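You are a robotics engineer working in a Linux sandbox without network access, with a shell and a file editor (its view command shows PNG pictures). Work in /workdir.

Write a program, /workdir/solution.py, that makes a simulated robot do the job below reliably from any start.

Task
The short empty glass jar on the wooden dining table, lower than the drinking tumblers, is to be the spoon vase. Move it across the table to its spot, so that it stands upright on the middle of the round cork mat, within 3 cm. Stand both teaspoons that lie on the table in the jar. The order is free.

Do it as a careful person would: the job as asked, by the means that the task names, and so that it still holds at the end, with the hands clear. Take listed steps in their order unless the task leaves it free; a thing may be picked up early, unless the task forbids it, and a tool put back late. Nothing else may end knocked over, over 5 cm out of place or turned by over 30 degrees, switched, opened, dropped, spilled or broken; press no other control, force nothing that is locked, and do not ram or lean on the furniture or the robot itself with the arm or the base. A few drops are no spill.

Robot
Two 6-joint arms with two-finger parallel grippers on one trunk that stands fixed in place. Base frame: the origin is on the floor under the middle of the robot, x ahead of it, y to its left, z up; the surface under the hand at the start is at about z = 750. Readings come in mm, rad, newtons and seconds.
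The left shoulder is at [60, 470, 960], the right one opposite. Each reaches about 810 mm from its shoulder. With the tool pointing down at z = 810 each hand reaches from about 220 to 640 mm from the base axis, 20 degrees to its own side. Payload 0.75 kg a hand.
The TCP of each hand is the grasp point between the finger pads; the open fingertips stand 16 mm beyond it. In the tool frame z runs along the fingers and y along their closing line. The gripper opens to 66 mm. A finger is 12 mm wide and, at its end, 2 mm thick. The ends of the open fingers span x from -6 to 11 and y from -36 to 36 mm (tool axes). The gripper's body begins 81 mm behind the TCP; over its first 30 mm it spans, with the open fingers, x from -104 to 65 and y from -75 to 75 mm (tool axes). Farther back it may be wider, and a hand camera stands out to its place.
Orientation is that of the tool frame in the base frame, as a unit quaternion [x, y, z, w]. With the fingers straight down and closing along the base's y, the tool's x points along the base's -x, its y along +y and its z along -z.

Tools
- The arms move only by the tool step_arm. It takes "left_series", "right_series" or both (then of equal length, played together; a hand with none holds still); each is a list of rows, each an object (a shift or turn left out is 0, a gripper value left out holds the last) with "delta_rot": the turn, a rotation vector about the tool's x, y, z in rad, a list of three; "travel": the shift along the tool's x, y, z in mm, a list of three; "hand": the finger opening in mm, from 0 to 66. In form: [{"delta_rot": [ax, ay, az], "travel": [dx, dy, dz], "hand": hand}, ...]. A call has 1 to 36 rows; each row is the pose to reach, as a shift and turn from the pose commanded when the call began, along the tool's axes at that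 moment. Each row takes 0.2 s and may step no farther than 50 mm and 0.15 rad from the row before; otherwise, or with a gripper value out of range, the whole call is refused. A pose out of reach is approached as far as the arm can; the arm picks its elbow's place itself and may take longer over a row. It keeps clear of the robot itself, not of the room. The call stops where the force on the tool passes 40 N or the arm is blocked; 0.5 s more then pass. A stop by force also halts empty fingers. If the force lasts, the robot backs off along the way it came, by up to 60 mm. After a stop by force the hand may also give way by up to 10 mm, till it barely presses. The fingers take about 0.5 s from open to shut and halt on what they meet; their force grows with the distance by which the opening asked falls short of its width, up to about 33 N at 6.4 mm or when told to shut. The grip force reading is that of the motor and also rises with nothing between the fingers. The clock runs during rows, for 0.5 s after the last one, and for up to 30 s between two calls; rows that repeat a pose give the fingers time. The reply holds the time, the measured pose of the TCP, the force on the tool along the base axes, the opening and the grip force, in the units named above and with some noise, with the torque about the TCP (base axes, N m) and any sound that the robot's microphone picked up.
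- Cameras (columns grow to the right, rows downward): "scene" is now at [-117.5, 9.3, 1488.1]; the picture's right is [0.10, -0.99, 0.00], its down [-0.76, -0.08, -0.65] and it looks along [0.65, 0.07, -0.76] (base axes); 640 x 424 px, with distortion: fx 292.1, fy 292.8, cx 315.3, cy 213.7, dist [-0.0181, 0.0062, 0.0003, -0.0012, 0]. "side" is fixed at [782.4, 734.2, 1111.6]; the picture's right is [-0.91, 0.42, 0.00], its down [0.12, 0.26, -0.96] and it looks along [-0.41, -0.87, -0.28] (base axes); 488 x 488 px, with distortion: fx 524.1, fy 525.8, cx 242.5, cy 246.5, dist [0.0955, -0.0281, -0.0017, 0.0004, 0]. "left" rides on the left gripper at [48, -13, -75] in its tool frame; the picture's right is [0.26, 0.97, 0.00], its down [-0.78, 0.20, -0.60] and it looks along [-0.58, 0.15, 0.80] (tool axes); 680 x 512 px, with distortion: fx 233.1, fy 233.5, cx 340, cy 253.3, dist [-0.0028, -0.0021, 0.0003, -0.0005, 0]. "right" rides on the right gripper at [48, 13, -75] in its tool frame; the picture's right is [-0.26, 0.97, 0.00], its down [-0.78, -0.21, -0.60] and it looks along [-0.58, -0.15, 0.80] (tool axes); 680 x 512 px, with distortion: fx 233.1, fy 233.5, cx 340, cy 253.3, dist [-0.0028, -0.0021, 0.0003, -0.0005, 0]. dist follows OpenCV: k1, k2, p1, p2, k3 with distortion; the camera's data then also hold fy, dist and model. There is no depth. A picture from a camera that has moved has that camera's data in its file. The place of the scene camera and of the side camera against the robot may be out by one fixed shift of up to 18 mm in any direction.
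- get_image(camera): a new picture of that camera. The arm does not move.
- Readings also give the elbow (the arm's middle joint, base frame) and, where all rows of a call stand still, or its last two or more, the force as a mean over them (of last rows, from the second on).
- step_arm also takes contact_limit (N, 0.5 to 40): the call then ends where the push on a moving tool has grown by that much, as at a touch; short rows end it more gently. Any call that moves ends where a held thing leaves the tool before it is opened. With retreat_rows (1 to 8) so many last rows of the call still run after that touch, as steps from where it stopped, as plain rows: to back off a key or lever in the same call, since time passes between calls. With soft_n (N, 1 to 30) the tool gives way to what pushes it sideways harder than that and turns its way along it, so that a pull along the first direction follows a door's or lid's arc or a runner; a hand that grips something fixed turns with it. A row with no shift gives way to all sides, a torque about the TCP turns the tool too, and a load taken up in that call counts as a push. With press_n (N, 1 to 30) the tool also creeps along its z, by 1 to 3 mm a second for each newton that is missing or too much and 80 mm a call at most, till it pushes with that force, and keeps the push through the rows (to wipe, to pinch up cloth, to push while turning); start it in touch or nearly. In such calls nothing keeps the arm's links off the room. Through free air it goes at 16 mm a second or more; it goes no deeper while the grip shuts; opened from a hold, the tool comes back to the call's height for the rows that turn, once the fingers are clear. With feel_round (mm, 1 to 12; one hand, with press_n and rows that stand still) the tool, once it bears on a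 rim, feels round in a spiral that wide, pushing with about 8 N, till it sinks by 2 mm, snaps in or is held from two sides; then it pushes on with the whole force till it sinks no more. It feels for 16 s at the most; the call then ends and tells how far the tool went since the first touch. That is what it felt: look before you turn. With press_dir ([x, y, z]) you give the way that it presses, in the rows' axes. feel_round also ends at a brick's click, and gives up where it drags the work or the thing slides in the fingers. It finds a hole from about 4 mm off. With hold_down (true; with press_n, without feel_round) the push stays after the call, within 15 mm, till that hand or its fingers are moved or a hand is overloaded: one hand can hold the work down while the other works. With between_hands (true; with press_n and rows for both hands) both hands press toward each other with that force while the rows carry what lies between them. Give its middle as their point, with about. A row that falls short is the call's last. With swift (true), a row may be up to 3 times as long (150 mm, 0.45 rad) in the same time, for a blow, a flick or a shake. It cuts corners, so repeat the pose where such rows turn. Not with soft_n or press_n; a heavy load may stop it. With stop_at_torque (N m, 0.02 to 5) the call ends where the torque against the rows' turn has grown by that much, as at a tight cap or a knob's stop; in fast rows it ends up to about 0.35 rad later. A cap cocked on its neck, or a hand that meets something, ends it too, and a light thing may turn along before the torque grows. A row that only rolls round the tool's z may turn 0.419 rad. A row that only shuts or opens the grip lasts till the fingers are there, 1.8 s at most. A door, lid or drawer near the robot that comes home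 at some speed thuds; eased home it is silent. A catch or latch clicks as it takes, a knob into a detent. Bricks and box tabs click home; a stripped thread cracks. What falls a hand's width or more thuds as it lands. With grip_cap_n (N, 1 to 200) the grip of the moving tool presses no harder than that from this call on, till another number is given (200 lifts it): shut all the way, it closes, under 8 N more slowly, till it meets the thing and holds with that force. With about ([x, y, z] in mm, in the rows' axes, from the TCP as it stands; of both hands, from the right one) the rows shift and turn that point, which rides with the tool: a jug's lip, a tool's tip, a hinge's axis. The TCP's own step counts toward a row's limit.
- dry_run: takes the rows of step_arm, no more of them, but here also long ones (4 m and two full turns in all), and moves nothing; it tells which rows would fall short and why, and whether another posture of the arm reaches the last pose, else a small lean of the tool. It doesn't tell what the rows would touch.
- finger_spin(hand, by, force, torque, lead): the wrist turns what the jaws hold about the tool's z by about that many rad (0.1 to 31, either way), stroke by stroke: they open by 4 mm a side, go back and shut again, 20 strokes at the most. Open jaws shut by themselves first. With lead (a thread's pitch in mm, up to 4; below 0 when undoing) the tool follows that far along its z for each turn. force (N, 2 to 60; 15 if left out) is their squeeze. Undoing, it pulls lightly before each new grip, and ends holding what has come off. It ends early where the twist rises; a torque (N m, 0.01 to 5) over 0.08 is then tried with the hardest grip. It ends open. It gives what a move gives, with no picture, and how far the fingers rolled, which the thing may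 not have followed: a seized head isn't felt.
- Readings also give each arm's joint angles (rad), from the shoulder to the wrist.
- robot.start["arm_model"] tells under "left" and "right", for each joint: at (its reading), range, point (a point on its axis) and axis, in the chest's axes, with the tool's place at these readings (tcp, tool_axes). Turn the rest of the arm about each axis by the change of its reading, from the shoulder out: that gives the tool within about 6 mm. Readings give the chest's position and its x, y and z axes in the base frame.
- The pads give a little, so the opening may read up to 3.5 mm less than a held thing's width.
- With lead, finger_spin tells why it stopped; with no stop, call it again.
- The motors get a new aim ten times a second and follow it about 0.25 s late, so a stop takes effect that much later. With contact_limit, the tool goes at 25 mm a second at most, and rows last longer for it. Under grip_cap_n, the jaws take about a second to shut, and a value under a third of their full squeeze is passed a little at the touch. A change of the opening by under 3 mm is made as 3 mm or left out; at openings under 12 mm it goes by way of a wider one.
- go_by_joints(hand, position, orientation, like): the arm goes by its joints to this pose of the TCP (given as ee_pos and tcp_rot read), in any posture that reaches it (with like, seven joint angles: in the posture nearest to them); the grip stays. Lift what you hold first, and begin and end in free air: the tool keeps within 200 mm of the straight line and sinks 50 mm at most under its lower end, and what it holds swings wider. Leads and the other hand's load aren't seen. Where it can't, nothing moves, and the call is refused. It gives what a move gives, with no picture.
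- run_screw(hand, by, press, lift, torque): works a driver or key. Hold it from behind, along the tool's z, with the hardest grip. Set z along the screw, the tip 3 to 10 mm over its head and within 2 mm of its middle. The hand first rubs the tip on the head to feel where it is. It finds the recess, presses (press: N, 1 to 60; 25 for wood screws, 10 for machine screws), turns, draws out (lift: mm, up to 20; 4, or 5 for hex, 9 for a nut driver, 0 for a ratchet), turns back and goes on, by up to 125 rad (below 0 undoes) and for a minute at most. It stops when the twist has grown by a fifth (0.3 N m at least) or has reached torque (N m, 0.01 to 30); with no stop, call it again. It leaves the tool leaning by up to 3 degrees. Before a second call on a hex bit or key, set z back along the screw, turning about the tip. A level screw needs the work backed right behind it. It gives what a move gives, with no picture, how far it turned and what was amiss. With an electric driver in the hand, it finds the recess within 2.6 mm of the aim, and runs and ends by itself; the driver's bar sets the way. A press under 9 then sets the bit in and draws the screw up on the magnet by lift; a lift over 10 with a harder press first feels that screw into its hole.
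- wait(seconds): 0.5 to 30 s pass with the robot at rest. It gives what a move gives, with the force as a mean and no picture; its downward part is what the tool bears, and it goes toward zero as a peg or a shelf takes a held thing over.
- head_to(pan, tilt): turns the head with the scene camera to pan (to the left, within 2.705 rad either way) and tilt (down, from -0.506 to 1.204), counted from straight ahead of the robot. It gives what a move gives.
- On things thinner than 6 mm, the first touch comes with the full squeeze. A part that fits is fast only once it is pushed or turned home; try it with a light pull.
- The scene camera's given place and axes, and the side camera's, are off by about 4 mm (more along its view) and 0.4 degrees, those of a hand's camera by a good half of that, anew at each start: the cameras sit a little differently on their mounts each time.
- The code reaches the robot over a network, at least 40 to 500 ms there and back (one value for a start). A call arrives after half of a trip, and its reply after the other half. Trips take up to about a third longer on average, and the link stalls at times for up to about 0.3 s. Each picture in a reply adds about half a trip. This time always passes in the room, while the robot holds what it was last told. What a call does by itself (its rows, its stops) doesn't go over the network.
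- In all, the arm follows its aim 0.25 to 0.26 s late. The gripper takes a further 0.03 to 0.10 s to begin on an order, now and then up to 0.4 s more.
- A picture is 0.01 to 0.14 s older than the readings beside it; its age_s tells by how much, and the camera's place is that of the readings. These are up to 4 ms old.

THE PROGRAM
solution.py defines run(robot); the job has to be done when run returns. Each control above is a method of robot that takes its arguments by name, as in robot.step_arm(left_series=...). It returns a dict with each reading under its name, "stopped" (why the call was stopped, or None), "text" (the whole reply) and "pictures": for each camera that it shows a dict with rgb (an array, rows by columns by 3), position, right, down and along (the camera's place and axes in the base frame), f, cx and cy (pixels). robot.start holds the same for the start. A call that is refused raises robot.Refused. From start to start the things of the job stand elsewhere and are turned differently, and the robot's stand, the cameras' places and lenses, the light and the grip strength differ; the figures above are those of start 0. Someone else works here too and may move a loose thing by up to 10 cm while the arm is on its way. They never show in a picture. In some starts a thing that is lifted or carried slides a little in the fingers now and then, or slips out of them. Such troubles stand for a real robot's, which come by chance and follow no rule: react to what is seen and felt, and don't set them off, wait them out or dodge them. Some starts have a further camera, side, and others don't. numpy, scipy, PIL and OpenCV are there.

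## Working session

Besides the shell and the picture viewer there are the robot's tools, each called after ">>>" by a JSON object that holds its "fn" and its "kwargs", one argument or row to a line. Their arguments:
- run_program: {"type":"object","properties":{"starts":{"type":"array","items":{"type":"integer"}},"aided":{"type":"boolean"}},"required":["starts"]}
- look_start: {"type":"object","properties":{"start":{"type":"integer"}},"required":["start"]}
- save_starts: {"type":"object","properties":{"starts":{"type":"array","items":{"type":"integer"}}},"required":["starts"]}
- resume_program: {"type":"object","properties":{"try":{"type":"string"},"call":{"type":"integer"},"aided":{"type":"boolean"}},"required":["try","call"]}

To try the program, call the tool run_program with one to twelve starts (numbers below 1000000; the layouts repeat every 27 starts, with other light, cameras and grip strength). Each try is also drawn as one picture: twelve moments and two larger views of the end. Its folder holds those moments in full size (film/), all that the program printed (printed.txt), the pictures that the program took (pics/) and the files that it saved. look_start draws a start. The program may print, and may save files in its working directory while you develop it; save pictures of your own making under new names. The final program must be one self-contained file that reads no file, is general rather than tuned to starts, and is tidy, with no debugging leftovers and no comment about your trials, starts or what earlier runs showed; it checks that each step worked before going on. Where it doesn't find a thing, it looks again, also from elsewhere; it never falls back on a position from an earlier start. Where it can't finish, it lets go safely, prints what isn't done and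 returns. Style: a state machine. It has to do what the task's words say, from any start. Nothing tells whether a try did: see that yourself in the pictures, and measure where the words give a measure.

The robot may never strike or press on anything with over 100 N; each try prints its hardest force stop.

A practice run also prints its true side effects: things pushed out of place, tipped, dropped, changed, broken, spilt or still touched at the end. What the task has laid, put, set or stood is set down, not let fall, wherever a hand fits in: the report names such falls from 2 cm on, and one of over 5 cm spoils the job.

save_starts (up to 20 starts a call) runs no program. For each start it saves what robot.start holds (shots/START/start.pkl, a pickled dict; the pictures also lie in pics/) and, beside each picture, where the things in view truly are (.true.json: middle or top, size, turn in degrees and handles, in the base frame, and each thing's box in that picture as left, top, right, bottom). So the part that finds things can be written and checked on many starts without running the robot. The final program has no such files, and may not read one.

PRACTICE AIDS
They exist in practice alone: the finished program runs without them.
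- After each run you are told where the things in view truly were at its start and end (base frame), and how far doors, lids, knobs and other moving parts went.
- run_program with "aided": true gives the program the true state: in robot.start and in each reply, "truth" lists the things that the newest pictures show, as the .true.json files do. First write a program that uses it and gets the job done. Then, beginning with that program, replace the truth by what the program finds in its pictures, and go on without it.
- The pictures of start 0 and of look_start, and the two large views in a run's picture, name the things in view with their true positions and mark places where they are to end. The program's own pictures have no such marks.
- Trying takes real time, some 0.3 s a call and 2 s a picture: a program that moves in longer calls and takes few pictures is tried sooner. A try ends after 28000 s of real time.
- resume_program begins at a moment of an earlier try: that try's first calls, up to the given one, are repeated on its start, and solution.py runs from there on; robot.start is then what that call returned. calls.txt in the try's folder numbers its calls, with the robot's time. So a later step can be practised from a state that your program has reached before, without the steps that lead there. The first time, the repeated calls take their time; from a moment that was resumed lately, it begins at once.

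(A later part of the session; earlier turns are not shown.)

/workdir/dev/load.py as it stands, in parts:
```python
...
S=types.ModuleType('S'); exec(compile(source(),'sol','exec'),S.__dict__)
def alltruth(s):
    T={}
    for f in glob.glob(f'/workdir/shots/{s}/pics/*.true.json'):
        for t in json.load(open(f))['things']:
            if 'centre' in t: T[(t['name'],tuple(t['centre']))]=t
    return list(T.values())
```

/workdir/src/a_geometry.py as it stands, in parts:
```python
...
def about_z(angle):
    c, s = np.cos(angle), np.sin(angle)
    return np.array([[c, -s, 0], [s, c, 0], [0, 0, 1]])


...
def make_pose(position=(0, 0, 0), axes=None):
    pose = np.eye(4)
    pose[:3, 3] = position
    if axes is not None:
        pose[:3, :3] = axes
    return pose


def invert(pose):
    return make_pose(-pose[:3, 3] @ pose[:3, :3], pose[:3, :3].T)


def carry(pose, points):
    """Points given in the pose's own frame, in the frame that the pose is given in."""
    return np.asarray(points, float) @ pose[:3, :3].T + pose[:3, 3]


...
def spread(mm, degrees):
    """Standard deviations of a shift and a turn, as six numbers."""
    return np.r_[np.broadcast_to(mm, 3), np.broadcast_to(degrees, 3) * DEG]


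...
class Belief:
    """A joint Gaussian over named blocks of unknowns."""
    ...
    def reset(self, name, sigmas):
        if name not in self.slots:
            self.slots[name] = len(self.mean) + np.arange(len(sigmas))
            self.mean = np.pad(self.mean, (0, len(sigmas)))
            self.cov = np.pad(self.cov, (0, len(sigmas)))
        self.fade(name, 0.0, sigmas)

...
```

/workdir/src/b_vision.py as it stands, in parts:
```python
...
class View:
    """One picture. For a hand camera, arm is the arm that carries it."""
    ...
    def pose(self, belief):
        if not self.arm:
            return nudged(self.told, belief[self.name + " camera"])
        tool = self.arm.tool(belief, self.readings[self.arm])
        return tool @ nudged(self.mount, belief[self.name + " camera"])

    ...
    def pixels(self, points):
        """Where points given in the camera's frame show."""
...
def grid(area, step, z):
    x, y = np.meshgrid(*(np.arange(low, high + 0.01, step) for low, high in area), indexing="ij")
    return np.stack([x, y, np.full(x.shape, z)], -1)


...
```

View /workdir/v/a.jpg

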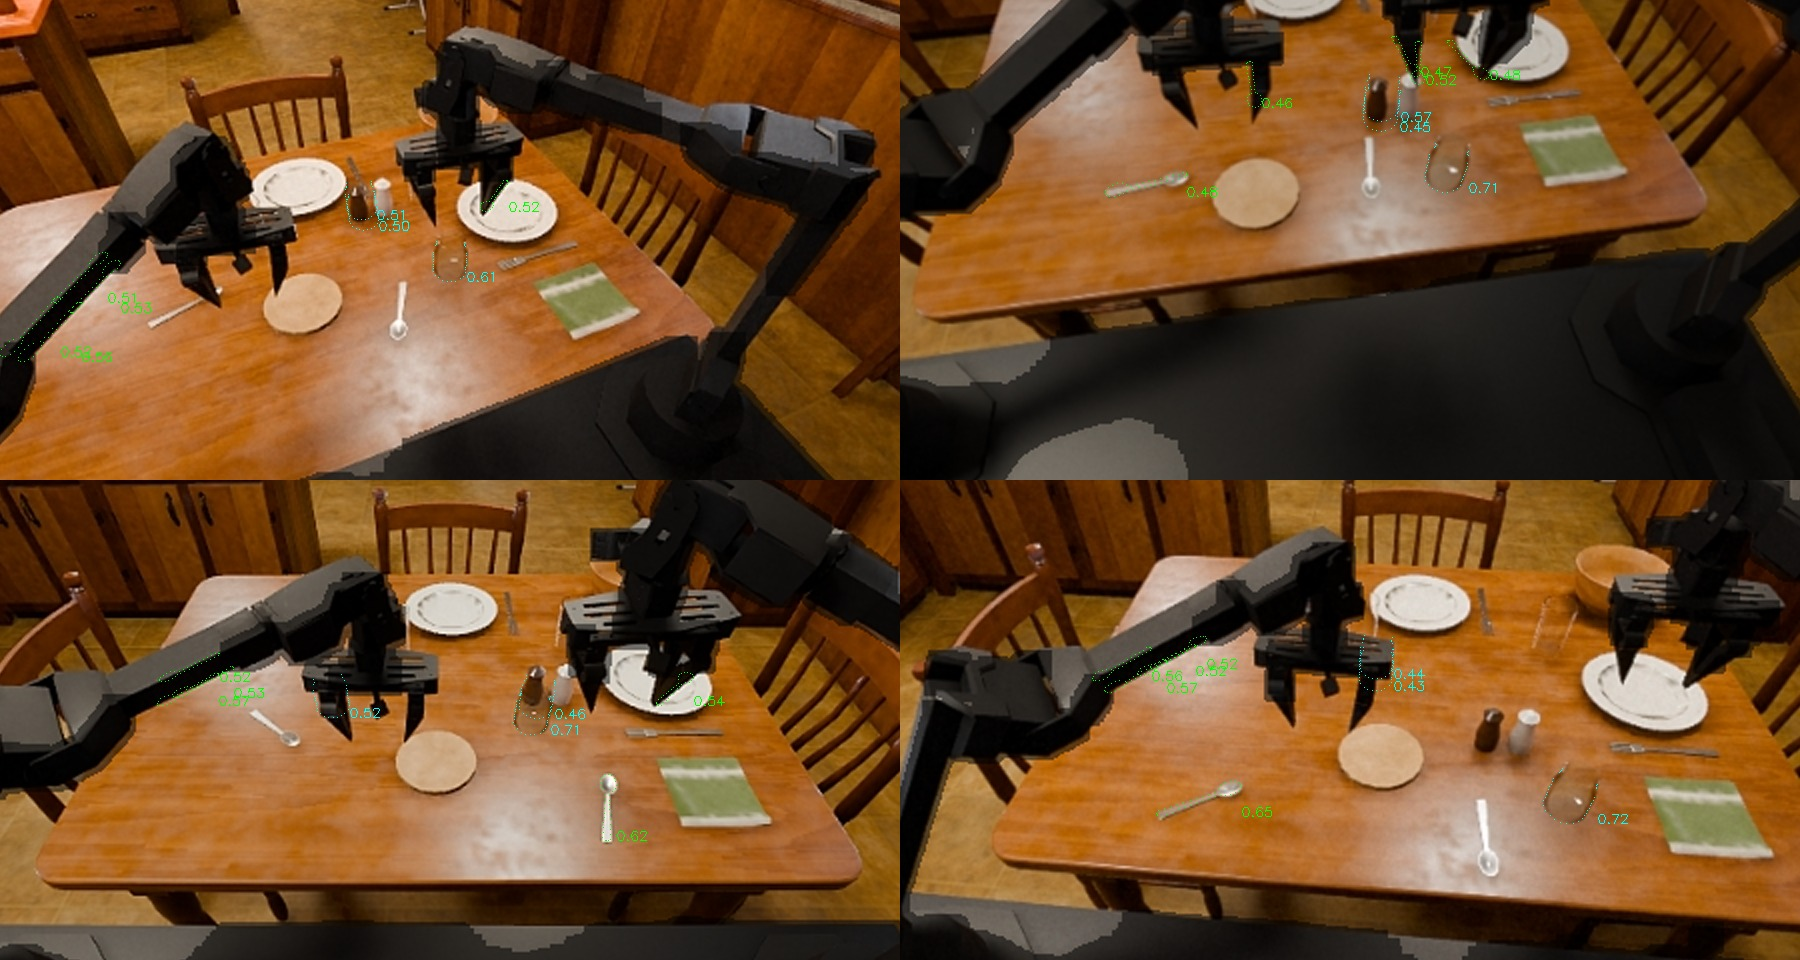

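```bash
cd /workdir; ls; ls src dev runs; cat src/a_geometry.py
```

```text
dev
pics
runs
shots
solution.py
src
start0
v
dev:
base.py
cam.py
errmodel.py
fing.py
fit0.py
kin.py
load.py
mkposes.py
poses.pkl
prof.py
t_fp.py
t_scene.py

runs:
003_start2
004_start16
004_start22
004_start3
004_start4

src:
a_geometry.py
b_vision.py
"""Stand the jelly jar on the cork mat, then stand both teaspoons in the jar.

Things are found by matching their known outlines to edges in the pictures. The same
matches feed a Kalman filter that learns how far each hand and camera truly is from its
readings. A state machine moves the things and looks at the result of every step.

Lengths are in mm and angles in rad. A pose is a 4 x 4 matrix in the base frame.
"""

import copy
import itertools

import cv2
import numpy as np
from scipy.spatial.transform import Rotation

TABLE_Z = 750.0
MAT_RADIUS, MAT_HEIGHT = 74.6, 12.0
JAR_PROFILE = ((30.0, 0.0), (33.3, 4.5), (33.3, 59.0), (28.0, 73.0), (28.0, 88.0))  # radius, z
JAR_RADIUS, JAR_HEIGHT, JAR_FLOOR, JAR_MOUTH = 34.0, 88.0, 5.0, 25.0
SPOON_HALF = 72.0  # a spoon's x runs from its handle's end at -72 to its bowl's tip at 72
WORK_AREA = ((230.0, 830.0), (-620.0, 560.0))
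DEG = np.pi / 180
UP = np.array([0.0, 0.0, 1.0])


# ----------------------------------------------------------------------------- geometry

def about_x(angle):
    c, s = np.cos(angle), np.sin(angle)
    return np.array([[1, 0, 0], [0, c, -s], [0, s, c]])


def about_y(angle):
    c, s = np.cos(angle), np.sin(angle)
    return np.array([[c, 0, s], [0, 1, 0], [-s, 0, c]])


def about_z(angle):
    c, s = np.cos(angle), np.sin(angle)
    return np.array([[c, -s, 0], [s, c, 0], [0, 0, 1]])


def rotation(vector):
    return cv2.Rodrigues(np.array(vector, float))[0]


def rotation_vector(matrix):
    return Rotation.from_matrix(matrix).as_rotvec()


def make_pose(position=(0, 0, 0), axes=None):
    pose = np.eye(4)
    pose[:3, 3] = position
    if axes is not None:
        pose[:3, :3] = axes
    return pose


def invert(pose):
    return make_pose(-pose[:3, 3] @ pose[:3, :3], pose[:3, :3].T)


def carry(pose, points):
    """Points given in the pose's own frame, in the frame that the pose is given in."""
    return np.asarray(points, float) @ pose[:3, :3].T + pose[:3, 3]


def shifted(pose, shift):
    return make_pose(pose[:3, 3] + shift, pose[:3, :3])


def nudged(pose, change):
    """The pose shifted by change[:3] and turned in its place by change[3:]."""
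    return make_pose(pose[:3, 3] + change[:3], rotation(change[3:]) @ pose[:3, :3])


def difference(goal, pose):
    """The change that nudges pose onto goal."""
    return np.r_[goal[:3, 3] - pose[:3, 3], rotation_vector(goal[:3, :3] @ pose[:3, :3].T)]


def heading(vector):
    return np.arctan2(vector[1], vector[0])


def level(angle):
    return np.array([np.cos(angle), np.sin(angle), 0.0])


def gap(a, b):
    """The distance between two places as seen from above."""
    return float(np.hypot(a[0] - b[0], a[1] - b[1]))


def tool_axes(azimuth, tilt):
    """The fingers point along the azimuth, tilt away from straight down, camera below."""
    return about_z(azimuth) @ about_y(np.pi - tilt)


def spread(mm, degrees):
    """Standard deviations of a shift and a turn, as six numbers."""
    return np.r_[np.broadcast_to(mm, 3), np.broadcast_to(degrees, 3) * DEG]


# --------------------------------------------------------------------------- kinematics

UPPER_ARM, ELBOW_SET, FOREARM, HAND = np.hypot(300, 59.5), np.arctan2(59.5, 300), 300.0, 199.7
JOINT_LOW = np.array([-3.054, -1.815, 0.3, -3.054, -1.832, -3.054])
JOINT_HIGH = np.array([3.054, 1.221, 3.106, 3.054, 2.199, 3.054])


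class Chain:
    """One arm's six joints: base yaw, shoulder, elbow, forearm roll, wrist pitch, roll."""

    def __init__(self, side):
        self.sign = 1 if side == "right" else -1
        self.shoulder = np.array([60.0, -470.0 * self.sign, 960.0])

    def forward(self, q):
        base = about_z(self.sign * q[0])
        forearm = base @ about_y(q[1] + q[2])
        axes = forearm @ about_z(self.sign * q[3]) @ about_y(q[4]) @ about_z(self.sign * q[5])
        elbow = self.shoulder + UPPER_ARM * (base @ about_y(q[1] + ELBOW_SET))[:, 2]
        return make_pose(elbow + FOREARM * forearm[:, 2] + HAND * axes[:, 2], axes)

    def inverse(self, pose):
        """The elbow-up postures that reach the pose, whatever the joints' ranges."""
        wrist = pose[:3, 3] - HAND * pose[:3, 2] - self.shoulder
        reach = np.linalg.norm(wrist)
        if not 50 < reach < UPPER_ARM + FOREARM - 0.1:
            return []
        at_shoulder = np.arccos((UPPER_ARM**2 + reach**2 - FOREARM**2) / (2 * UPPER_ARM * reach))
        at_wrist = np.arccos((FOREARM**2 + reach**2 - UPPER_ARM**2) / (2 * FOREARM * reach))
        slope = np.arccos(wrist[2] / reach)
        upper, lower = slope - at_shoulder - ELBOW_SET, slope + at_wrist
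        m = (about_z(heading(wrist)) @ about_y(lower)).T @ pose[:3, :3]
        return [np.array([self.sign * heading(wrist), upper, lower - upper,
                          self.sign * heading(flip * m[:2, 2]),
                          flip * np.arccos(np.clip(m[2, 2], -1, 1)),
                          self.sign * np.arctan2(flip * m[2, 1], -flip * m[2, 0])])
                for flip in (1, -1)]

    def jacobian(self, q):
        pose = self.forward(q)
        return np.array([difference(self.forward(q + step), pose) / 1e-4
                         for step in np.eye(6) * 1e-4]).T


# ------------------------------------------------------------------------------- belief

class Belief:
    """A joint Gaussian over named blocks of unknowns."""

    def __init__(self):
        self.slots = {}
        self.mean = np.zeros(0)
        self.cov = np.zeros((0, 0))

    def __getitem__(self, name):
        return self.mean[self.slots[name]]

    def reset(self, name, sigmas):
        if name not in self.slots:
            self.slots[name] = len(self.mean) + np.arange(len(sigmas))
            self.mean = np.pad(self.mean, (0, len(sigmas)))
            self.cov = np.pad(self.cov, (0, len(sigmas)))
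        self.fade(name, 0.0, sigmas)

    def fade(self, name, kept, sigmas):
        """Keeps a share of what is known about a block; the rest is drawn anew."""
        slot = self.slots[name]
        self.mean[slot] *= kept
        self.cov[slot] *= kept
        self.cov[:, slot] *= kept
        self.cov[slot, slot] += (1 - kept**2) * np.square(sigmas)

    def at(self, mean):
        other = copy.copy(self)
        other.mean = mean
        return other

    def updated(self, errors, names, sigmas, guess=None, robust=True):
        """Iterated Kalman update towards errors(belief) = 0, which depend on these blocks.

        Gives the new belief, how surprising the errors were, and the sigmas that were used.
        """
        x = self.mean if guess is None else guess
        used = sigmas
        for _ in range(3):
            error = errors(self.at(x))
            slope = np.zeros((len(error), len(x)))
            for i in np.concatenate([self.slots[name] for name in names]):
                step = np.zeros(len(x))
                step[i] = 1e-4
                slope[:, i] = (errors(self.at(x + step)) - error) / 1e-4
            innovation = slope @ (x - self.mean) - error
            for _ in range(3 if robust else 1):
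                weight = np.linalg.inv(slope @ self.cov @ slope.T + np.diag(used**2))
                gain = self.cov @ slope.T @ weight
                if robust:
                    left = innovation - slope @ gain @ innovation
                    used = sigmas * np.sqrt(1 + (2 * left / sigmas) ** 2)
            x = self.mean + gain @ innovation
        result = self.at(x)
        cov = self.cov - gain @ slope @ self.cov
        result.cov = (cov + cov.T) / 2
        return result, float(innovation @ weight @ innovation), used
```

```bash
cd /workdir; cat src/b_vision.py; cat dev/load.py dev/t_scene.py dev/t_fp.py
```

```text
# ------------------------------------------------------------------------------- shapes
# A shape's outline(eye) gives points on its outline and their tangents, in the shape's own
# frame, running counter-clockwise as seen from the eye (K x 3, so K outlines at once).
# Its contrast(step) tells how much a step in (light, grey), inside less outside, is its edge.

def membership(labels):
    """A points x parts matrix that tells to which part of an outline each point belongs."""
    return (np.array(labels)[:, None] == np.unique(labels)).astype(float)


class Mat:
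    clear_edge = 0.22
    parts = membership(np.arange(40) // 8)

    def outline(self, eye):
        a = np.linspace(0, 2 * np.pi, 40, endpoint=False)
        points = np.c_[MAT_RADIUS * np.cos(a), MAT_RADIUS * np.sin(a), np.full(40, MAT_HEIGHT)]
        return points[None], np.c_[-np.sin(a), np.cos(a), 0 * a][None]

    def contrast(self, step):
        blue = step[..., 0] + 0.6 * step[..., 1]
        return np.maximum(blue, -0.5 * blue)


class Spoon:
    clear_edge = 0.3
    END_WIDTH, NECK_WIDTH, NECK_X, BOWL_WIDTH = 6.8, 3.2, 30.0, 14.3  # half widths
    HANDLE_Z, BOWL_Z = 3.0, 6.5

    def __init__(self, up_to=SPOON_HALF):
        x = np.linspace(4 - SPOON_HALF, self.NECK_X - 4, 10)
        side = np.c_[x, -np.interp(x, (-SPOON_HALF, self.NECK_X), (self.END_WIDTH, self.NECK_WIDTH)),
                     np.full(10, self.HANDLE_Z)]
        a = np.linspace(-2.5, 2.5, 13)
        length = (SPOON_HALF - self.NECK_X) / 2
        bowl = np.c_[SPOON_HALF + length * (np.cos(a) - 1), self.BOWL_WIDTH * np.sin(a),
                     np.full(13, self.BOWL_Z)]
        end = [(-SPOON_HALF, y, self.HANDLE_Z) for y in (-2.5, 0, 2.5)]
        points = np.vstack([side, side * (1, -1, 1), bowl, end])
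        tangents = np.vstack([[(1, 0, 0)] * 10, [(-1, 0, 0)] * 10,
                              np.c_[-np.sin(a), self.BOWL_WIDTH / length * np.cos(a), 0 * a],
                              [(0, -1, 0)] * 3])
        wanted = points[:, 0] <= up_to
        self.points, self.tangents = points[wanted], tangents[wanted]
        self.parts = membership(np.repeat(range(6), (10, 10, 4, 5, 4, 3))[wanted])

    def outline(self, eye):
        return self.points[None], self.tangents * np.sign(eye[:, 2])[:, None, None]

    def contrast(self, step):
        return np.maximum(step[..., 1], 0) + 0.7 * np.abs(step[..., 0])


class Vessel:
    """An upright body of revolution, from its profile and the number of points per piece."""

    def __init__(self, profile, counts, darker, lighter, clear_edge):
        self.radius, self.z = np.array(profile, float).T
        self.counts, self.clear_edge = counts, clear_edge
        self.darker, self.lighter = darker, lighter
        self.parts = membership(np.arange(2 * sum(counts)) * 6 // (2 * sum(counts)))

    def outline(self, eye):
        radius, z = self.radius, self.z
        flare = np.diff(radius) / np.diff(z)
        away = np.maximum(np.hypot(eye[:, :1], eye[:, 1:2]), 1.0)
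        grazing = np.arccos(np.clip((radius[:-1] + flare * (eye[:, 2:] - z[:-1])) / away, -1, 1))
        facing = np.arctan2(eye[:, 1:2], eye[:, :1])

        def place(r, height, angle):
            r, height, angle = np.broadcast_arrays(r, height, facing + angle)
            return np.stack([r * np.cos(angle), r * np.sin(angle), height], -1)

        def half(side, ahead):
            share = (np.arange(self.counts[0]) + 0.5 + ahead) / self.counts[0]
            angle = share * grazing[:, 1:2]
            ring = (angle - ahead / self.counts[0] * grazing[:, 1:2] > grazing[:, :1]).astype(int)
            pieces = [place(radius[ring], z[ring], side * angle)]
            for k, count in enumerate(self.counts[1:], 1):
                share = (np.arange(count) + 0.5 + ahead) / count
                pieces.append(place(radius[k] + share * (radius[k + 1] - radius[k]),
                                    z[k] + share * (z[k + 1] - z[k]), side * grazing[:, k:k + 1]))
            return np.concatenate(pieces, 1)

        points = np.concatenate([half(1, 0), half(-1, 0)], 1)
        return points, 10 * (np.concatenate([half(1, 0.02), half(-1, -0.02)], 1) - points)

    def contrast(self, step):
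        return np.maximum(-self.darker * step[..., 0], self.lighter * step[..., 0])


class Fingertips:
    clear_edge = 0.5

    def __init__(self, opening):
        y = opening / 2
        corners = np.array([(14.4, y + 12, -10), (9.1, y + 1, 16), (9.1, y, 16), (-0.7, y, 16),
                            (-5.6, y, -10)])
        edges = ((0, 1, (0.3, 0.5, 0.7, 0.9)), (2, 3, (0.3, 0.5, 0.7)), (3, 4, (0.15, 0.3, 0.45)))
        points = np.array([corners[a] + k * (corners[b] - corners[a])
                           for a, b, shares in edges for k in shares])
        tangents = np.array([corners[b] - corners[a] for a, b, shares in edges for _ in shares])
        self.points = np.vstack([points, points * (1, -1, 1)])
        self.tangents = np.vstack([tangents, tangents * (-1, 1, -1)]) / 20
        self.parts = membership(np.arange(20) // 10)

    def outline(self, eye):
        return self.points[None], self.tangents[None]

    def contrast(self, step):
        return -step[..., 0]


CL=1.0
MAT, SPOON = Mat(), Spoon()
JAR = Vessel(JAR_PROFILE, (5, 8, 2, 2), darker=1.0, lighter=0.3, clear_edge=0.1)
TUMBLER = Vessel(((28, 0), (29, 4), (33.3, 115)), (1, 14), darker=0.8, lighter=1.0, clear_edge=0.1)
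SHAKER = Vessel(((18, 0), (19, 4), (22, 35), (16, 66), (18, 77)), (3, 4, 4, 1),
                darker=1.0, lighter=1.0, clear_edge=0.3)


# ------------------------------------------------------------------------------- vision

FINGER_SHADOW = np.array([(-1, 0, 16), (9, 0, 16), (17, 23, -29), (28, 22, -43), (28, 45, -52),
                          (10, 45, -70), (-24, 0, -72), (-24, 0, -56)], float)


class View:
    """One picture. For a hand camera, arm is the arm that carries it."""

    def __init__(self, picture, arms, camera):
        self.name = camera
        self.arm = arms.get(camera)
        self.readings = {arm: arm.q.copy() for arm in arms.values()}
        u, _, v = np.linalg.svd(np.array([picture[k] for k in ("right", "down", "along")]).T)
        self.told = make_pose(picture["position"], u @ v)
        self.focal = np.array([picture["f"], picture.get("fy", picture["f"])])
        self.centre = np.array([picture["cx"], picture["cy"]])
        self.distortion = np.array(picture.get("dist", np.zeros(5)), float)
        self.rgb = np.asarray(picture["rgb"], np.float32)[..., :3]
        self.free = np.ones(self.rgb.shape[:2], np.float32)
        self.layers = {}
        if self.arm:
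            self.mount = invert(self.arm.chain.forward(self.arm.q)) @ self.told
            self.opening = self.arm.opening
        else:
            black = (self.rgb.max(-1) < 90) & (np.ptp(self.rgb, axis=-1) < 22)
            black = cv2.morphologyEx(black.astype(np.uint8), cv2.MORPH_OPEN, np.ones((9, 9), np.uint8))
            self.free -= cv2.dilate(black, np.ones((7, 7), np.uint8))

    def hide_fingers(self, belief):
        to_camera = invert(nudged(self.mount, belief[self.name + " camera"]))
        for side in (1, -1):
            v = carry(to_camera, (FINGER_SHADOW + (0, self.opening / 2, 0)) * (1, side, 1))
            corners = (v[:, :2] / v[:, 2:] * self.focal + self.centre).round().astype(np.int32)
            cv2.fillPoly(self.free, [corners], 0)
        self.free = cv2.erode(self.free, np.ones((11, 11), np.uint8))
        self.layers = {}

    def pose(self, belief):
        if not self.arm:
            return nudged(self.told, belief[self.name + " camera"])
        tool = self.arm.tool(belief, self.readings[self.arm])
        return tool @ nudged(self.mount, belief[self.name + " camera"])

    def unknowns(self):
        return {self.name + " camera"} | (self.arm.unknowns() if self.arm else set())

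    def pixels(self, points):
        """Where points given in the camera's frame show."""
        depth = np.maximum(points[..., 2], 1.0)
        x, y = points[..., 0] / depth, points[..., 1] / depth
        k1, k2, p1, p2, k3 = self.distortion.tolist()
        r = np.minimum(x * x + y * y, 4.0)
        scale = 1 + r * (k1 + r * (k2 + r * k3))
        return np.stack([x * scale + 2 * p1 * x * y + p2 * (r + 2 * x * x),
                         y * scale + 2 * p2 * x * y + p1 * (r + 2 * y * y)], -1) * self.focal + self.centre

    def sample(self, pixels, blur):
        """(light, grey, free) at these pixels (K x M x 2); free is 0 where nothing shows."""
        blur = round(blur, 1)
        if blur not in self.layers:
            rgb = cv2.GaussianBlur(self.rgb, (0, 0), blur)
            self.layers[blur] = np.dstack([np.log(rgb.mean(-1) + 10),
                                           np.log((rgb[..., 2] + 15) / (rgb[..., 0] + 15)), self.free])
        return cv2.remap(self.layers[blur], pixels.astype(np.float32), None, cv2.INTER_LINEAR,
                         borderMode=cv2.BORDER_CONSTANT)

    def trace(self, shape, poses):
        """A shape's outline at poses in the camera's frame: points, pixels, outward normals."""
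        axes, places = poses[:, :3, :3].transpose(0, 2, 1), poses[:, None, :3, 3]
        points, tangents = shape.outline(-np.einsum("kij,kj->ki", axes, places[:, 0]))
        seen = points @ axes + places
        pixels = self.pixels(seen)
        along = self.pixels(seen + 0.2 * tangents @ axes) - pixels
        along /= np.linalg.norm(along, axis=-1, keepdims=True) + 1e-9
        return points, pixels, np.stack([-along[..., 1], along[..., 0]], -1)

    def scores(self, shape, poses, slack):
        """How well the shape shows at each pose in the camera's frame, give or take slack mm."""
        scale = self.focal[0] / max(np.median(np.linalg.norm(poses[:, :3, 3], axis=1)), 60.0)
        blur = max(0.5, 0.5 * slack * scale)
        scores = []
        for first in range(0, len(poses), 8000):
            _, pixels, normals = self.trace(shape, poses[first:first + 8000])
            across = normals * (0.4 + blur)
            along = across[..., ::-1] * (1, -1)
            inside, outside, beyond, ahead, behind = (
                self.sample(pixels + offset, blur)
                for offset in (-across, across, 3 * across, along, -along))
            free = np.minimum(inside[..., 2], beyond[..., 2]) > 0.99
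            edge = shape.contrast(inside - outside)
            clutter = sum(np.maximum(shape.contrast(step), shape.contrast(-step))
                          for step in (ahead - behind, outside - beyond))
            support = free * np.tanh(edge / (shape.clear_edge + CL * clutter))
            parts = (support @ shape.parts + 0.4) / (free @ shape.parts + 1)
            whole = support.sum(1) / np.maximum(free.sum(1), 0.75 * free.shape[1])
            scores.append(np.sqrt(np.maximum(whole, 0) * np.sort(parts, 1)[:, :2].mean(1)))
        return np.concatenate(scores)

    def edges(self, shape, pose, reach):
        """The strongest edge within reach pixels of each point of the outline.

        Gives the points, their edges' pixels, the normals, and the edges' strength, which
        is below 0 where a point is hidden.
        """
        points, pixels, normals = (a[0] for a in self.trace(shape, pose[None]))
        offsets = np.arange(-reach - 1.5, reach + 1.6, 0.5)
        profile = self.sample(pixels[:, None] + normals[:, None] * offsets[:, None], 0.7)
        strength = shape.contrast(profile[:, :-4] - profile[:, 4:]) / shape.clear_edge
        offsets = offsets[2:-2]
        best = 1 + np.argmax((strength * np.exp(-0.5 * (offsets / reach) ** 2))[:, 1:-1], 1)
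        before, peak, after = (strength[np.arange(len(best)), best + k] for k in (-1, 0, 1))
        fine = np.clip(0.5 * (before - after) / np.minimum(before - 2 * peak + after, -1e-6), -1, 1)
        found = pixels + normals * (offsets[best] + 0.5 * fine)[:, None]
        free = profile[..., 2].min(1) > 0.99
        return points, found, normals, np.where(free, np.maximum(peak, 0), -1.0)


def poses_at(places, yaws=(0.0,)):
    """Upright poses at all these places, each with all these yaws."""
    poses = np.array([make_pose(axes=about_z(yaw)) for yaw in yaws])[None].repeat(len(places), 0)
    poses[..., :3, 3] = np.asarray(places)[:, None]
    return poses.reshape(-1, 4, 4)


def grid(area, step, z):
    x, y = np.meshgrid(*(np.arange(low, high + 0.01, step) for low, high in area), indexing="ij")
    return np.stack([x, y, np.full(x.shape, z)], -1)


def around(place, radius):
    return tuple((centre - radius, centre + radius) for centre in place[:2])


def search(view, belief, shape, area, z, count):
    """The likeliest places of a shape that rests at height z in an area: (score, pose)."""
    to_camera = invert(view.pose(belief))
    step = {MAT: 6.0, SPOON: 3.0}.get(shape, 3.5)
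    places = grid(area, step, z)
    yaws = (0.0,)
    if shape is SPOON:
        flat = view.sample(view.pixels(carry(to_camera, places + Spoon.HANDLE_Z * UP)), 0.7)
        ridge = SPOON.contrast(cv2.blur(flat, (2, 2)) - cv2.medianBlur(cv2.blur(flat, (5, 5)), 5))
        ridge *= cv2.erode(flat[..., 2], np.ones((3, 3), np.uint8))
        wanted = np.argsort(-ridge, axis=None)[:1000 + ridge.size // 25]
        places, yaws = places.reshape(-1, 3)[wanted], np.arange(0, 360, 6) * DEG
    poses = poses_at(places.reshape(-1, 3), yaws)
    scores = view.scores(shape, to_camera @ poses, step)
    found = []
    for _ in range(count + 2):
        best = poses[np.argmax(scores)]
        scores[np.linalg.norm(poses[:, :3, 3] - best[:3, 3], axis=1) < 32] = -1
        yaws = heading(best[:, 0]) + np.arange(-4, 5, 2) * DEG if shape is SPOON else (0.0,)
        close = poses_at(grid(around(best[:, 3], step * 1.34), step / 3, z).reshape(-1, 3), yaws)
        fine = view.scores(shape, to_camera @ close, step / 2)
        found.append((float(fine.max()), close[np.argmax(fine)]))
    return sorted(found, key=lambda entry: -entry[0])[:count]
import glob,types,pickle,json,sys,time,numpy as np,cv2
np.set_printoptions(precision=2,suppress=True,linewidth=170)
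def source(): return ''.join(open(f).read() for f in sorted(glob.glob('/workdir/src/*.py')))
S=types.ModuleType('S'); exec(compile(source(),'sol','exec'),S.__dict__)
def alltruth(s):
    T={}
    for f in glob.glob(f'/workdir/shots/{s}/pics/*.true.json'):
        for t in json.load(open(f))['things']:
            if 'centre' in t: T[(t['name'],tuple(t['centre']))]=t
    return list(T.values())
from load import *
for s in range(int(sys.argv[1]),int(sys.argv[2])):
    st=pickle.load(open(f'shots/{s}/start.pkl','rb')); T=alltruth(s)
    b=S.Belief(); b.reset('scene camera',S.spread(10,.5)); v=S.View(st['pictures']['scene'],{},'scene'); o=f'{s:2d}'; t0=time.time()
    for key,shape,n in(('triv',S.MAT,2),('jar',S.JAR,3),('spoon',S.SPOON,4)):
        o+=' | '+key
        for sc,p in S.search(v,b,shape,S.WORK_AREA,750,n):
            t=min([t for t in T if 'yaw' in t],key=lambda t:S.gap(t['centre'],p[:,3])); d=S.gap(t['centre'],p[:,3])
            tag='?' if d>40 else ('*' if key in t['name'] else t['name'][:3])
            if tag=='*' and key=='spoon' and np.cos(S.heading(p[:,0])-np.radians(t['yaw']))<.9: tag='flip'
            o+=f' {sc:.2f}{tag}'
    print(o,f'{time.time()-t0:.1f}s')
from load import *
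ims=[]
for s in map(int,sys.argv[1:]):
    st=pickle.load(open(f'shots/{s}/start.pkl','rb'))
    b=S.Belief(); b.reset('scene camera',S.spread(10,.5)); v=S.View(st['pictures']['scene'],{},'scene')
    im=cv2.resize(v.rgb[...,::-1]*(.5+.5*v.free[...,None]),None,fx=2,fy=2,interpolation=cv2.INTER_CUBIC).clip(0,255).astype(np.uint8)
    for shape,n,col in((S.JAR,3,(255,255,0)),(S.SPOON,5,(0,255,0))):
        for sc,p in S.search(v,b,shape,S.WORK_AREA,750,n):
            u=v.trace(shape,(S.invert(v.pose(b))@p)[None])[1][0]*2+.5
            for a in u: im[int(np.clip(a[1],0,847)),int(np.clip(a[0],0,1279))]=col
            cv2.putText(im,f'{sc:.2f}',tuple(u.max(0).astype(int)),0,.45,col)
    ims.append(im[170:650,200:1100])
cv2.imwrite('v/a.jpg',np.vstack([np.hstack(ims[:2]),np.hstack(ims[2:4])]),[1,92])
```

```bash
cd /workdir; cat dev/base.py; cat solution.py
```

```text
import numpy as np, pickle, os, time
from scipy.spatial.transform import Rotation as Rot
np.set_printoptions(precision=3,suppress=True,linewidth=170)
def rotv(v): return Rot.from_rotvec(v).as_matrix()
def logr(R): return Rot.from_matrix(R).as_rotvec()
def Rz(a): return rotv([0,0,a])
def Ry(a): return rotv([0,a,0])
SH={'left':np.array([60.,470,960]),'right':np.array([60.,-470,960])}
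SG={'left':-1,'right':1}
L1=np.hypot(300,59.5); AL=np.arctan2(59.5,300); L2=300.; L3=199.7
LO=np.array([-3.054,-1.815,0.035,-3.054,-1.8326,-3.054]); HI=np.array([3.054,1.2217,3.1067,3.054,2.199,3.054])
def fk(side,q):
    s=SG[side]; B=Rz(s*q[0])
    e=SH[side]+B@Ry(q[1]+AL)@[0,0,L1]; F=B@Ry(q[1]+q[2]); w=e+F@[0,0,L2]
    R=F@Rz(s*q[3])@Ry(q[4])@Rz(s*q[5]); return w+R[:,2]*L3,R
def ik(side,p,R):
    s=SG[side]; w=p-R[:,2]*L3-SH[side]; psi=np.arctan2(w[1],w[0]); r=np.hypot(w[0],w[1]); d=np.linalg.norm(w)
    if d>L1+L2-1: return []
    t1=np.arctan2(r,w[2])-np.arccos((L1**2+d*d-L2**2)/(2*L1*d)); t2=t1+np.pi-np.arccos((L1**2+L2**2-d*d)/(2*L1*L2))
    M=(Rz(psi)@Ry(t2)).T@R; out=[]
    for f in(1,-1):
        b=f*np.arccos(np.clip(M[2,2],-1,1)); a=np.arctan2(f*M[1,2],f*M[0,2]); c=np.arctan2(f*M[2,1],-f*M[2,0])
        q=np.array([s*psi,t1-AL,t2-t1+AL,s*a,b,s*c])
        if np.all(q>LO) and np.all(q<HI): out.append(q)
    return out
def tool(az,tilt,roll=0.): return Rz(az)@Ry(np.pi-tilt)@Rz(roll)
class Bot:
    def __init__(s,robot):
        s.r=robot; s.last=robot.start; s.log=[]
        s.cmd={h:s.pose(h) for h in SH}
    def pose(s,h): return np.array(s.last[h+'_ee_pos']),Rot.from_quat(s.last[h+'_tcp_rot']).as_matrix()
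    def q(s,h): return np.delete(s.last[h+'_joint angles'],2)
    def call(s,name,tag='',**k):
        r=getattr(s.r,name)(**k)
        if 'left_ee_pos' in r: s.last=r
        s.log.append(dict(name=name,tag=tag,reply=r,cmd=dict(s.cmd)))
        return r
    def rows(s,h,poses,hand=None):
        p0,R0=s.cmd[h]; out=[]
        for p,R in poses:
            d={'travel':(R0.T@(p-p0)).tolist(),'delta_rot':logr(R0.T@R).tolist()}
            if hand is not None: d['hand']=hand
            out.append(d)
        return out
    def line(s,h,p,R,step=30,rstep=0.12,hand=None,hold=0,**k):
        p0,R0=s.cmd[h]; p=np.array(p,float); w=logr(R0.T@R)
        n=int(max(1,np.ceil(np.linalg.norm(p-p0)/step),np.ceil(np.linalg.norm(w)/rstep)))
        P=[(p0+(p-p0)*i/n,R0@rotv(w*i/n)) for i in range(1,n+1)]+[(p,R)]*hold
        for i in range(0,len(P),36):
            rows=s.rows(h,P[i:i+36],hand); s.cmd[h]=P[i:i+36][-1]
            r=s.call('step_arm',**{h+'_series':rows},**k)
            if r['stopped']: break
        s.rep(h,r); return r
    def rep(s,h,r):
        pm,Rm=s.pose(h); p,R=s.cmd[h]
        print(f"t={r['t']:.1f}",h,'cmd',p.round(1),'err',(pm-p).round(1),np.degrees(logr(Rm@R.T)).round(1),'F',r[h+'_contact_force'],'w',r[h+'_grip_width'],r[h+'_finger_force'],r['stopped'])
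    def jump(s,h,p,R,like=None):
        k={} if like is None else {'like':np.insert(like,2,0).tolist()}
        s.cmd[h]=(np.array(p,float),R)
        r=s.call('go_by_joints',hand=h,position=list(map(float,p)),orientation=Rot.from_matrix(R).as_quat().tolist(),**k); s.rep(h,r); return r
    def look(s,cam,tag=''): return s.call('get_image',tag,camera=cam)
    def save(s): pickle.dump(s.log,open('log.pkl','wb'))
import numpy as np, pickle, os, time
from scipy.spatial.transform import Rotation as Rot
np.set_printoptions(precision=3,suppress=True,linewidth=170)
def rotv(v): return Rot.from_rotvec(v).as_matrix()
def logr(R): return Rot.from_matrix(R).as_rotvec()
def Rz(a): return rotv([0,0,a])
def Ry(a): return rotv([0,a,0])
SH={'left':np.array([60.,470,960]),'right':np.array([60.,-470,960])}
SG={'left':-1,'right':1}
L1=np.hypot(300,59.5); AL=np.arctan2(59.5,300); L2=300.; L3=199.7
LO=np.array([-3.054,-1.815,0.035,-3.054,-1.8326,-3.054]); HI=np.array([3.054,1.2217,3.1067,3.054,2.199,3.054])
def fk(side,q):
    s=SG[side]; B=Rz(s*q[0])
    e=SH[side]+B@Ry(q[1]+AL)@[0,0,L1]; F=B@Ry(q[1]+q[2]); w=e+F@[0,0,L2]
    R=F@Rz(s*q[3])@Ry(q[4])@Rz(s*q[5]); return w+R[:,2]*L3,R
def ik(side,p,R):
    s=SG[side]; w=p-R[:,2]*L3-SH[side]; psi=np.arctan2(w[1],w[0]); r=np.hypot(w[0],w[1]); d=np.linalg.norm(w)
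    if d>L1+L2-1: return []
    t1=np.arctan2(r,w[2])-np.arccos((L1**2+d*d-L2**2)/(2*L1*d)); t2=t1+np.pi-np.arccos((L1**2+L2**2-d*d)/(2*L1*L2))
    M=(Rz(psi)@Ry(t2)).T@R; out=[]
    for f in(1,-1):
        b=f*np.arccos(np.clip(M[2,2],-1,1)); a=np.arctan2(f*M[1,2],f*M[0,2]); c=np.arctan2(f*M[2,1],-f*M[2,0])
        q=np.array([s*psi,t1-AL,t2-t1+AL,s*a,b,s*c])
        if np.all(q>LO) and np.all(q<HI): out.append(q)
    return out
def tool(az,tilt,roll=0.): return Rz(az)@Ry(np.pi-tilt)@Rz(roll)
class Bot:
    def __init__(s,robot):
        s.r=robot; s.last=robot.start; s.log=[]
        s.cmd={h:s.pose(h) for h in SH}
    def pose(s,h): return np.array(s.last[h+'_ee_pos']),Rot.from_quat(s.last[h+'_tcp_rot']).as_matrix()
    def q(s,h): return np.delete(s.last[h+'_joint angles'],2)
    def call(s,name,tag='',**k):
        r=getattr(s.r,name)(**k)
        if 'left_ee_pos' in r: s.last=r
        s.log.append(dict(name=name,tag=tag,reply=r,cmd=dict(s.cmd)))
        return r
    def rows(s,h,poses,hand=None):
        p0,R0=s.cmd[h]; out=[]
        for p,R in poses:
            d={'travel':(R0.T@(p-p0)).tolist(),'delta_rot':logr(R0.T@R).tolist()}
            if hand is not None: d['hand']=hand
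            out.append(d)
        return out
    def line(s,h,p,R,step=30,rstep=0.12,hand=None,hold=0,**k):
        p0,R0=s.cmd[h]; p=np.array(p,float); w=logr(R0.T@R)
        n=int(max(1,np.ceil(np.linalg.norm(p-p0)/step),np.ceil(np.linalg.norm(w)/rstep)))
        P=[(p0+(p-p0)*i/n,R0@rotv(w*i/n)) for i in range(1,n+1)]+[(p,R)]*hold
        for i in range(0,len(P),36):
            rows=s.rows(h,P[i:i+36],hand); s.cmd[h]=P[i:i+36][-1]
            r=s.call('step_arm',**{h+'_series':rows},**k)
            if r['stopped']: break
        s.rep(h,r); return r
    def rep(s,h,r):
        pm,Rm=s.pose(h); p,R=s.cmd[h]
        print(f"t={r['t']:.1f}",h,'cmd',p.round(1),'err',(pm-p).round(1),np.degrees(logr(Rm@R.T)).round(1),'F',r[h+'_contact_force'],'w',r[h+'_grip_width'],r[h+'_finger_force'],r['stopped'])
    def jump(s,h,p,R,like=None):
        k={} if like is None else {'like':np.insert(like,2,0).tolist()}
        s.cmd[h]=(np.array(p,float),R)
        r=s.call('go_by_joints',hand=h,position=list(map(float,p)),orientation=Rot.from_matrix(R).as_quat().tolist(),**k); s.rep(h,r); return r
    def look(s,cam,tag=''): return s.call('get_image',tag,camera=cam)
    def save(s): pickle.dump(s.log,open('log.pkl','wb'))
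def run(robot):
    b=Bot(robot); things=robot.start['truth']
    b.log.append(dict(name='start',tag='',reply=robot.start,cmd=dict(b.cmd)))
    jar=[np.array(t['centre']) for t in things if 'jar' in t['name']][0]
    mat=[np.array(t['centre']) for t in things if 'triv' in t['name']][0]
    sp=sorted([t for t in things if 'spoon' in t['name']],key=lambda t:t['centre'][1])
    def park(h): b.jump(h,[250,-SG[h]*660,1000],tool(-SG[h]*0.6,0))
    def view(h,tgt,dist,daz,tilt,roll,tag,camaim=True):
        d=tgt-SH[h]; R=tool(np.arctan2(d[1],d[0])+daz,tilt,roll)
        a=R@np.array([-0.15,0,0.99]); c=tgt-a*dist; p=c-R@[48,0,-75]
        qs=ik(h,p,R)
        if not qs or p[2]<880 or (p+R@[-104,0,-81])[2]<880 or (p+R@[65,0,-81])[2]<880: print('skip',tag,dist,daz,tilt,roll); return
        q=min(qs,key=lambda q:abs(q[3]))
        try: b.jump(h,p,R,q)
        except robot.Refused as e: print(e); return
        b.look(h,tag); b.log[-1]['state']=b.last
    park('left'); park('right')
    b.call('head_to',pan=0,tilt=0.85); b.look('scene','survey'); b.look('side','survey')
    for h in('right','left'):
        for dist,daz,tilt,roll in((300,0,0,0),(300,0,0.4,0),(300,0,0.4,1.5),(300,0,0.4,2.9),(300,0,0.4,-1.5),(300,0,0.7,0),(300,0.5,0.7,0),(300,-0.5,0.7,0),(230,0,0.5,0),(300,0,1.0,0)):
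            view(h,mat,dist,daz,tilt,roll,'mat')
        s=sp[h=='left']; c=np.array(s['centre'])
        view(h,c,260,0,0.2,0,'spoon')
        if h=='right':
            for dist,daz,tilt,roll in((330,0,0.3,0),(250,0,0.5,0),(200,0,0.5,0),(250,0,0.9,0),(250,0.6,0.9,0)):
                view(h,jar,dist,daz,tilt,roll,'jar')
        park(h)
    b.save()
```

```bash
cd /workdir; cat > dev/t_crop.py <<'E'
from load import *
ims=[]
for s in range(30):
    st=pickle.load(open(f'shots/{s}/start.pkl','rb')); T=alltruth(s)
    b=S.Belief(); b.reset('scene camera',S.spread(10,.5)); v=S.View(st['pictures']['scene'],{},'scene')
    for t in T:
        if 'spoon' in t['name']:
            p=S.make_pose([*t['centre'][:2],750],S.about_z(np.radians(t['yaw'])))
            g=S.grid(((-110,110),(-45,45)),1.2,3).transpose(1,0,2)
            px=v.pixels(S.carry(S.invert(v.pose(b))@p,g)).astype(np.float32)
            im=cv2.remap(v.rgb[...,::-1].astype(np.uint8),px,None,cv2.INTER_CUBIC)
            cv2.putText(im,str(s),(2,12),0,.4,(0,255,0))
            ims.append(im)
print(len(ims))
while len(ims)%6: ims.append(ims[0]*0)
cv2.imwrite('v/a.jpg',np.vstack([np.hstack(ims[i:i+6]) for i in range(0,len(ims),6)]),[1,92])
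E
python3 dev/t_crop.py
```

```text
60
```

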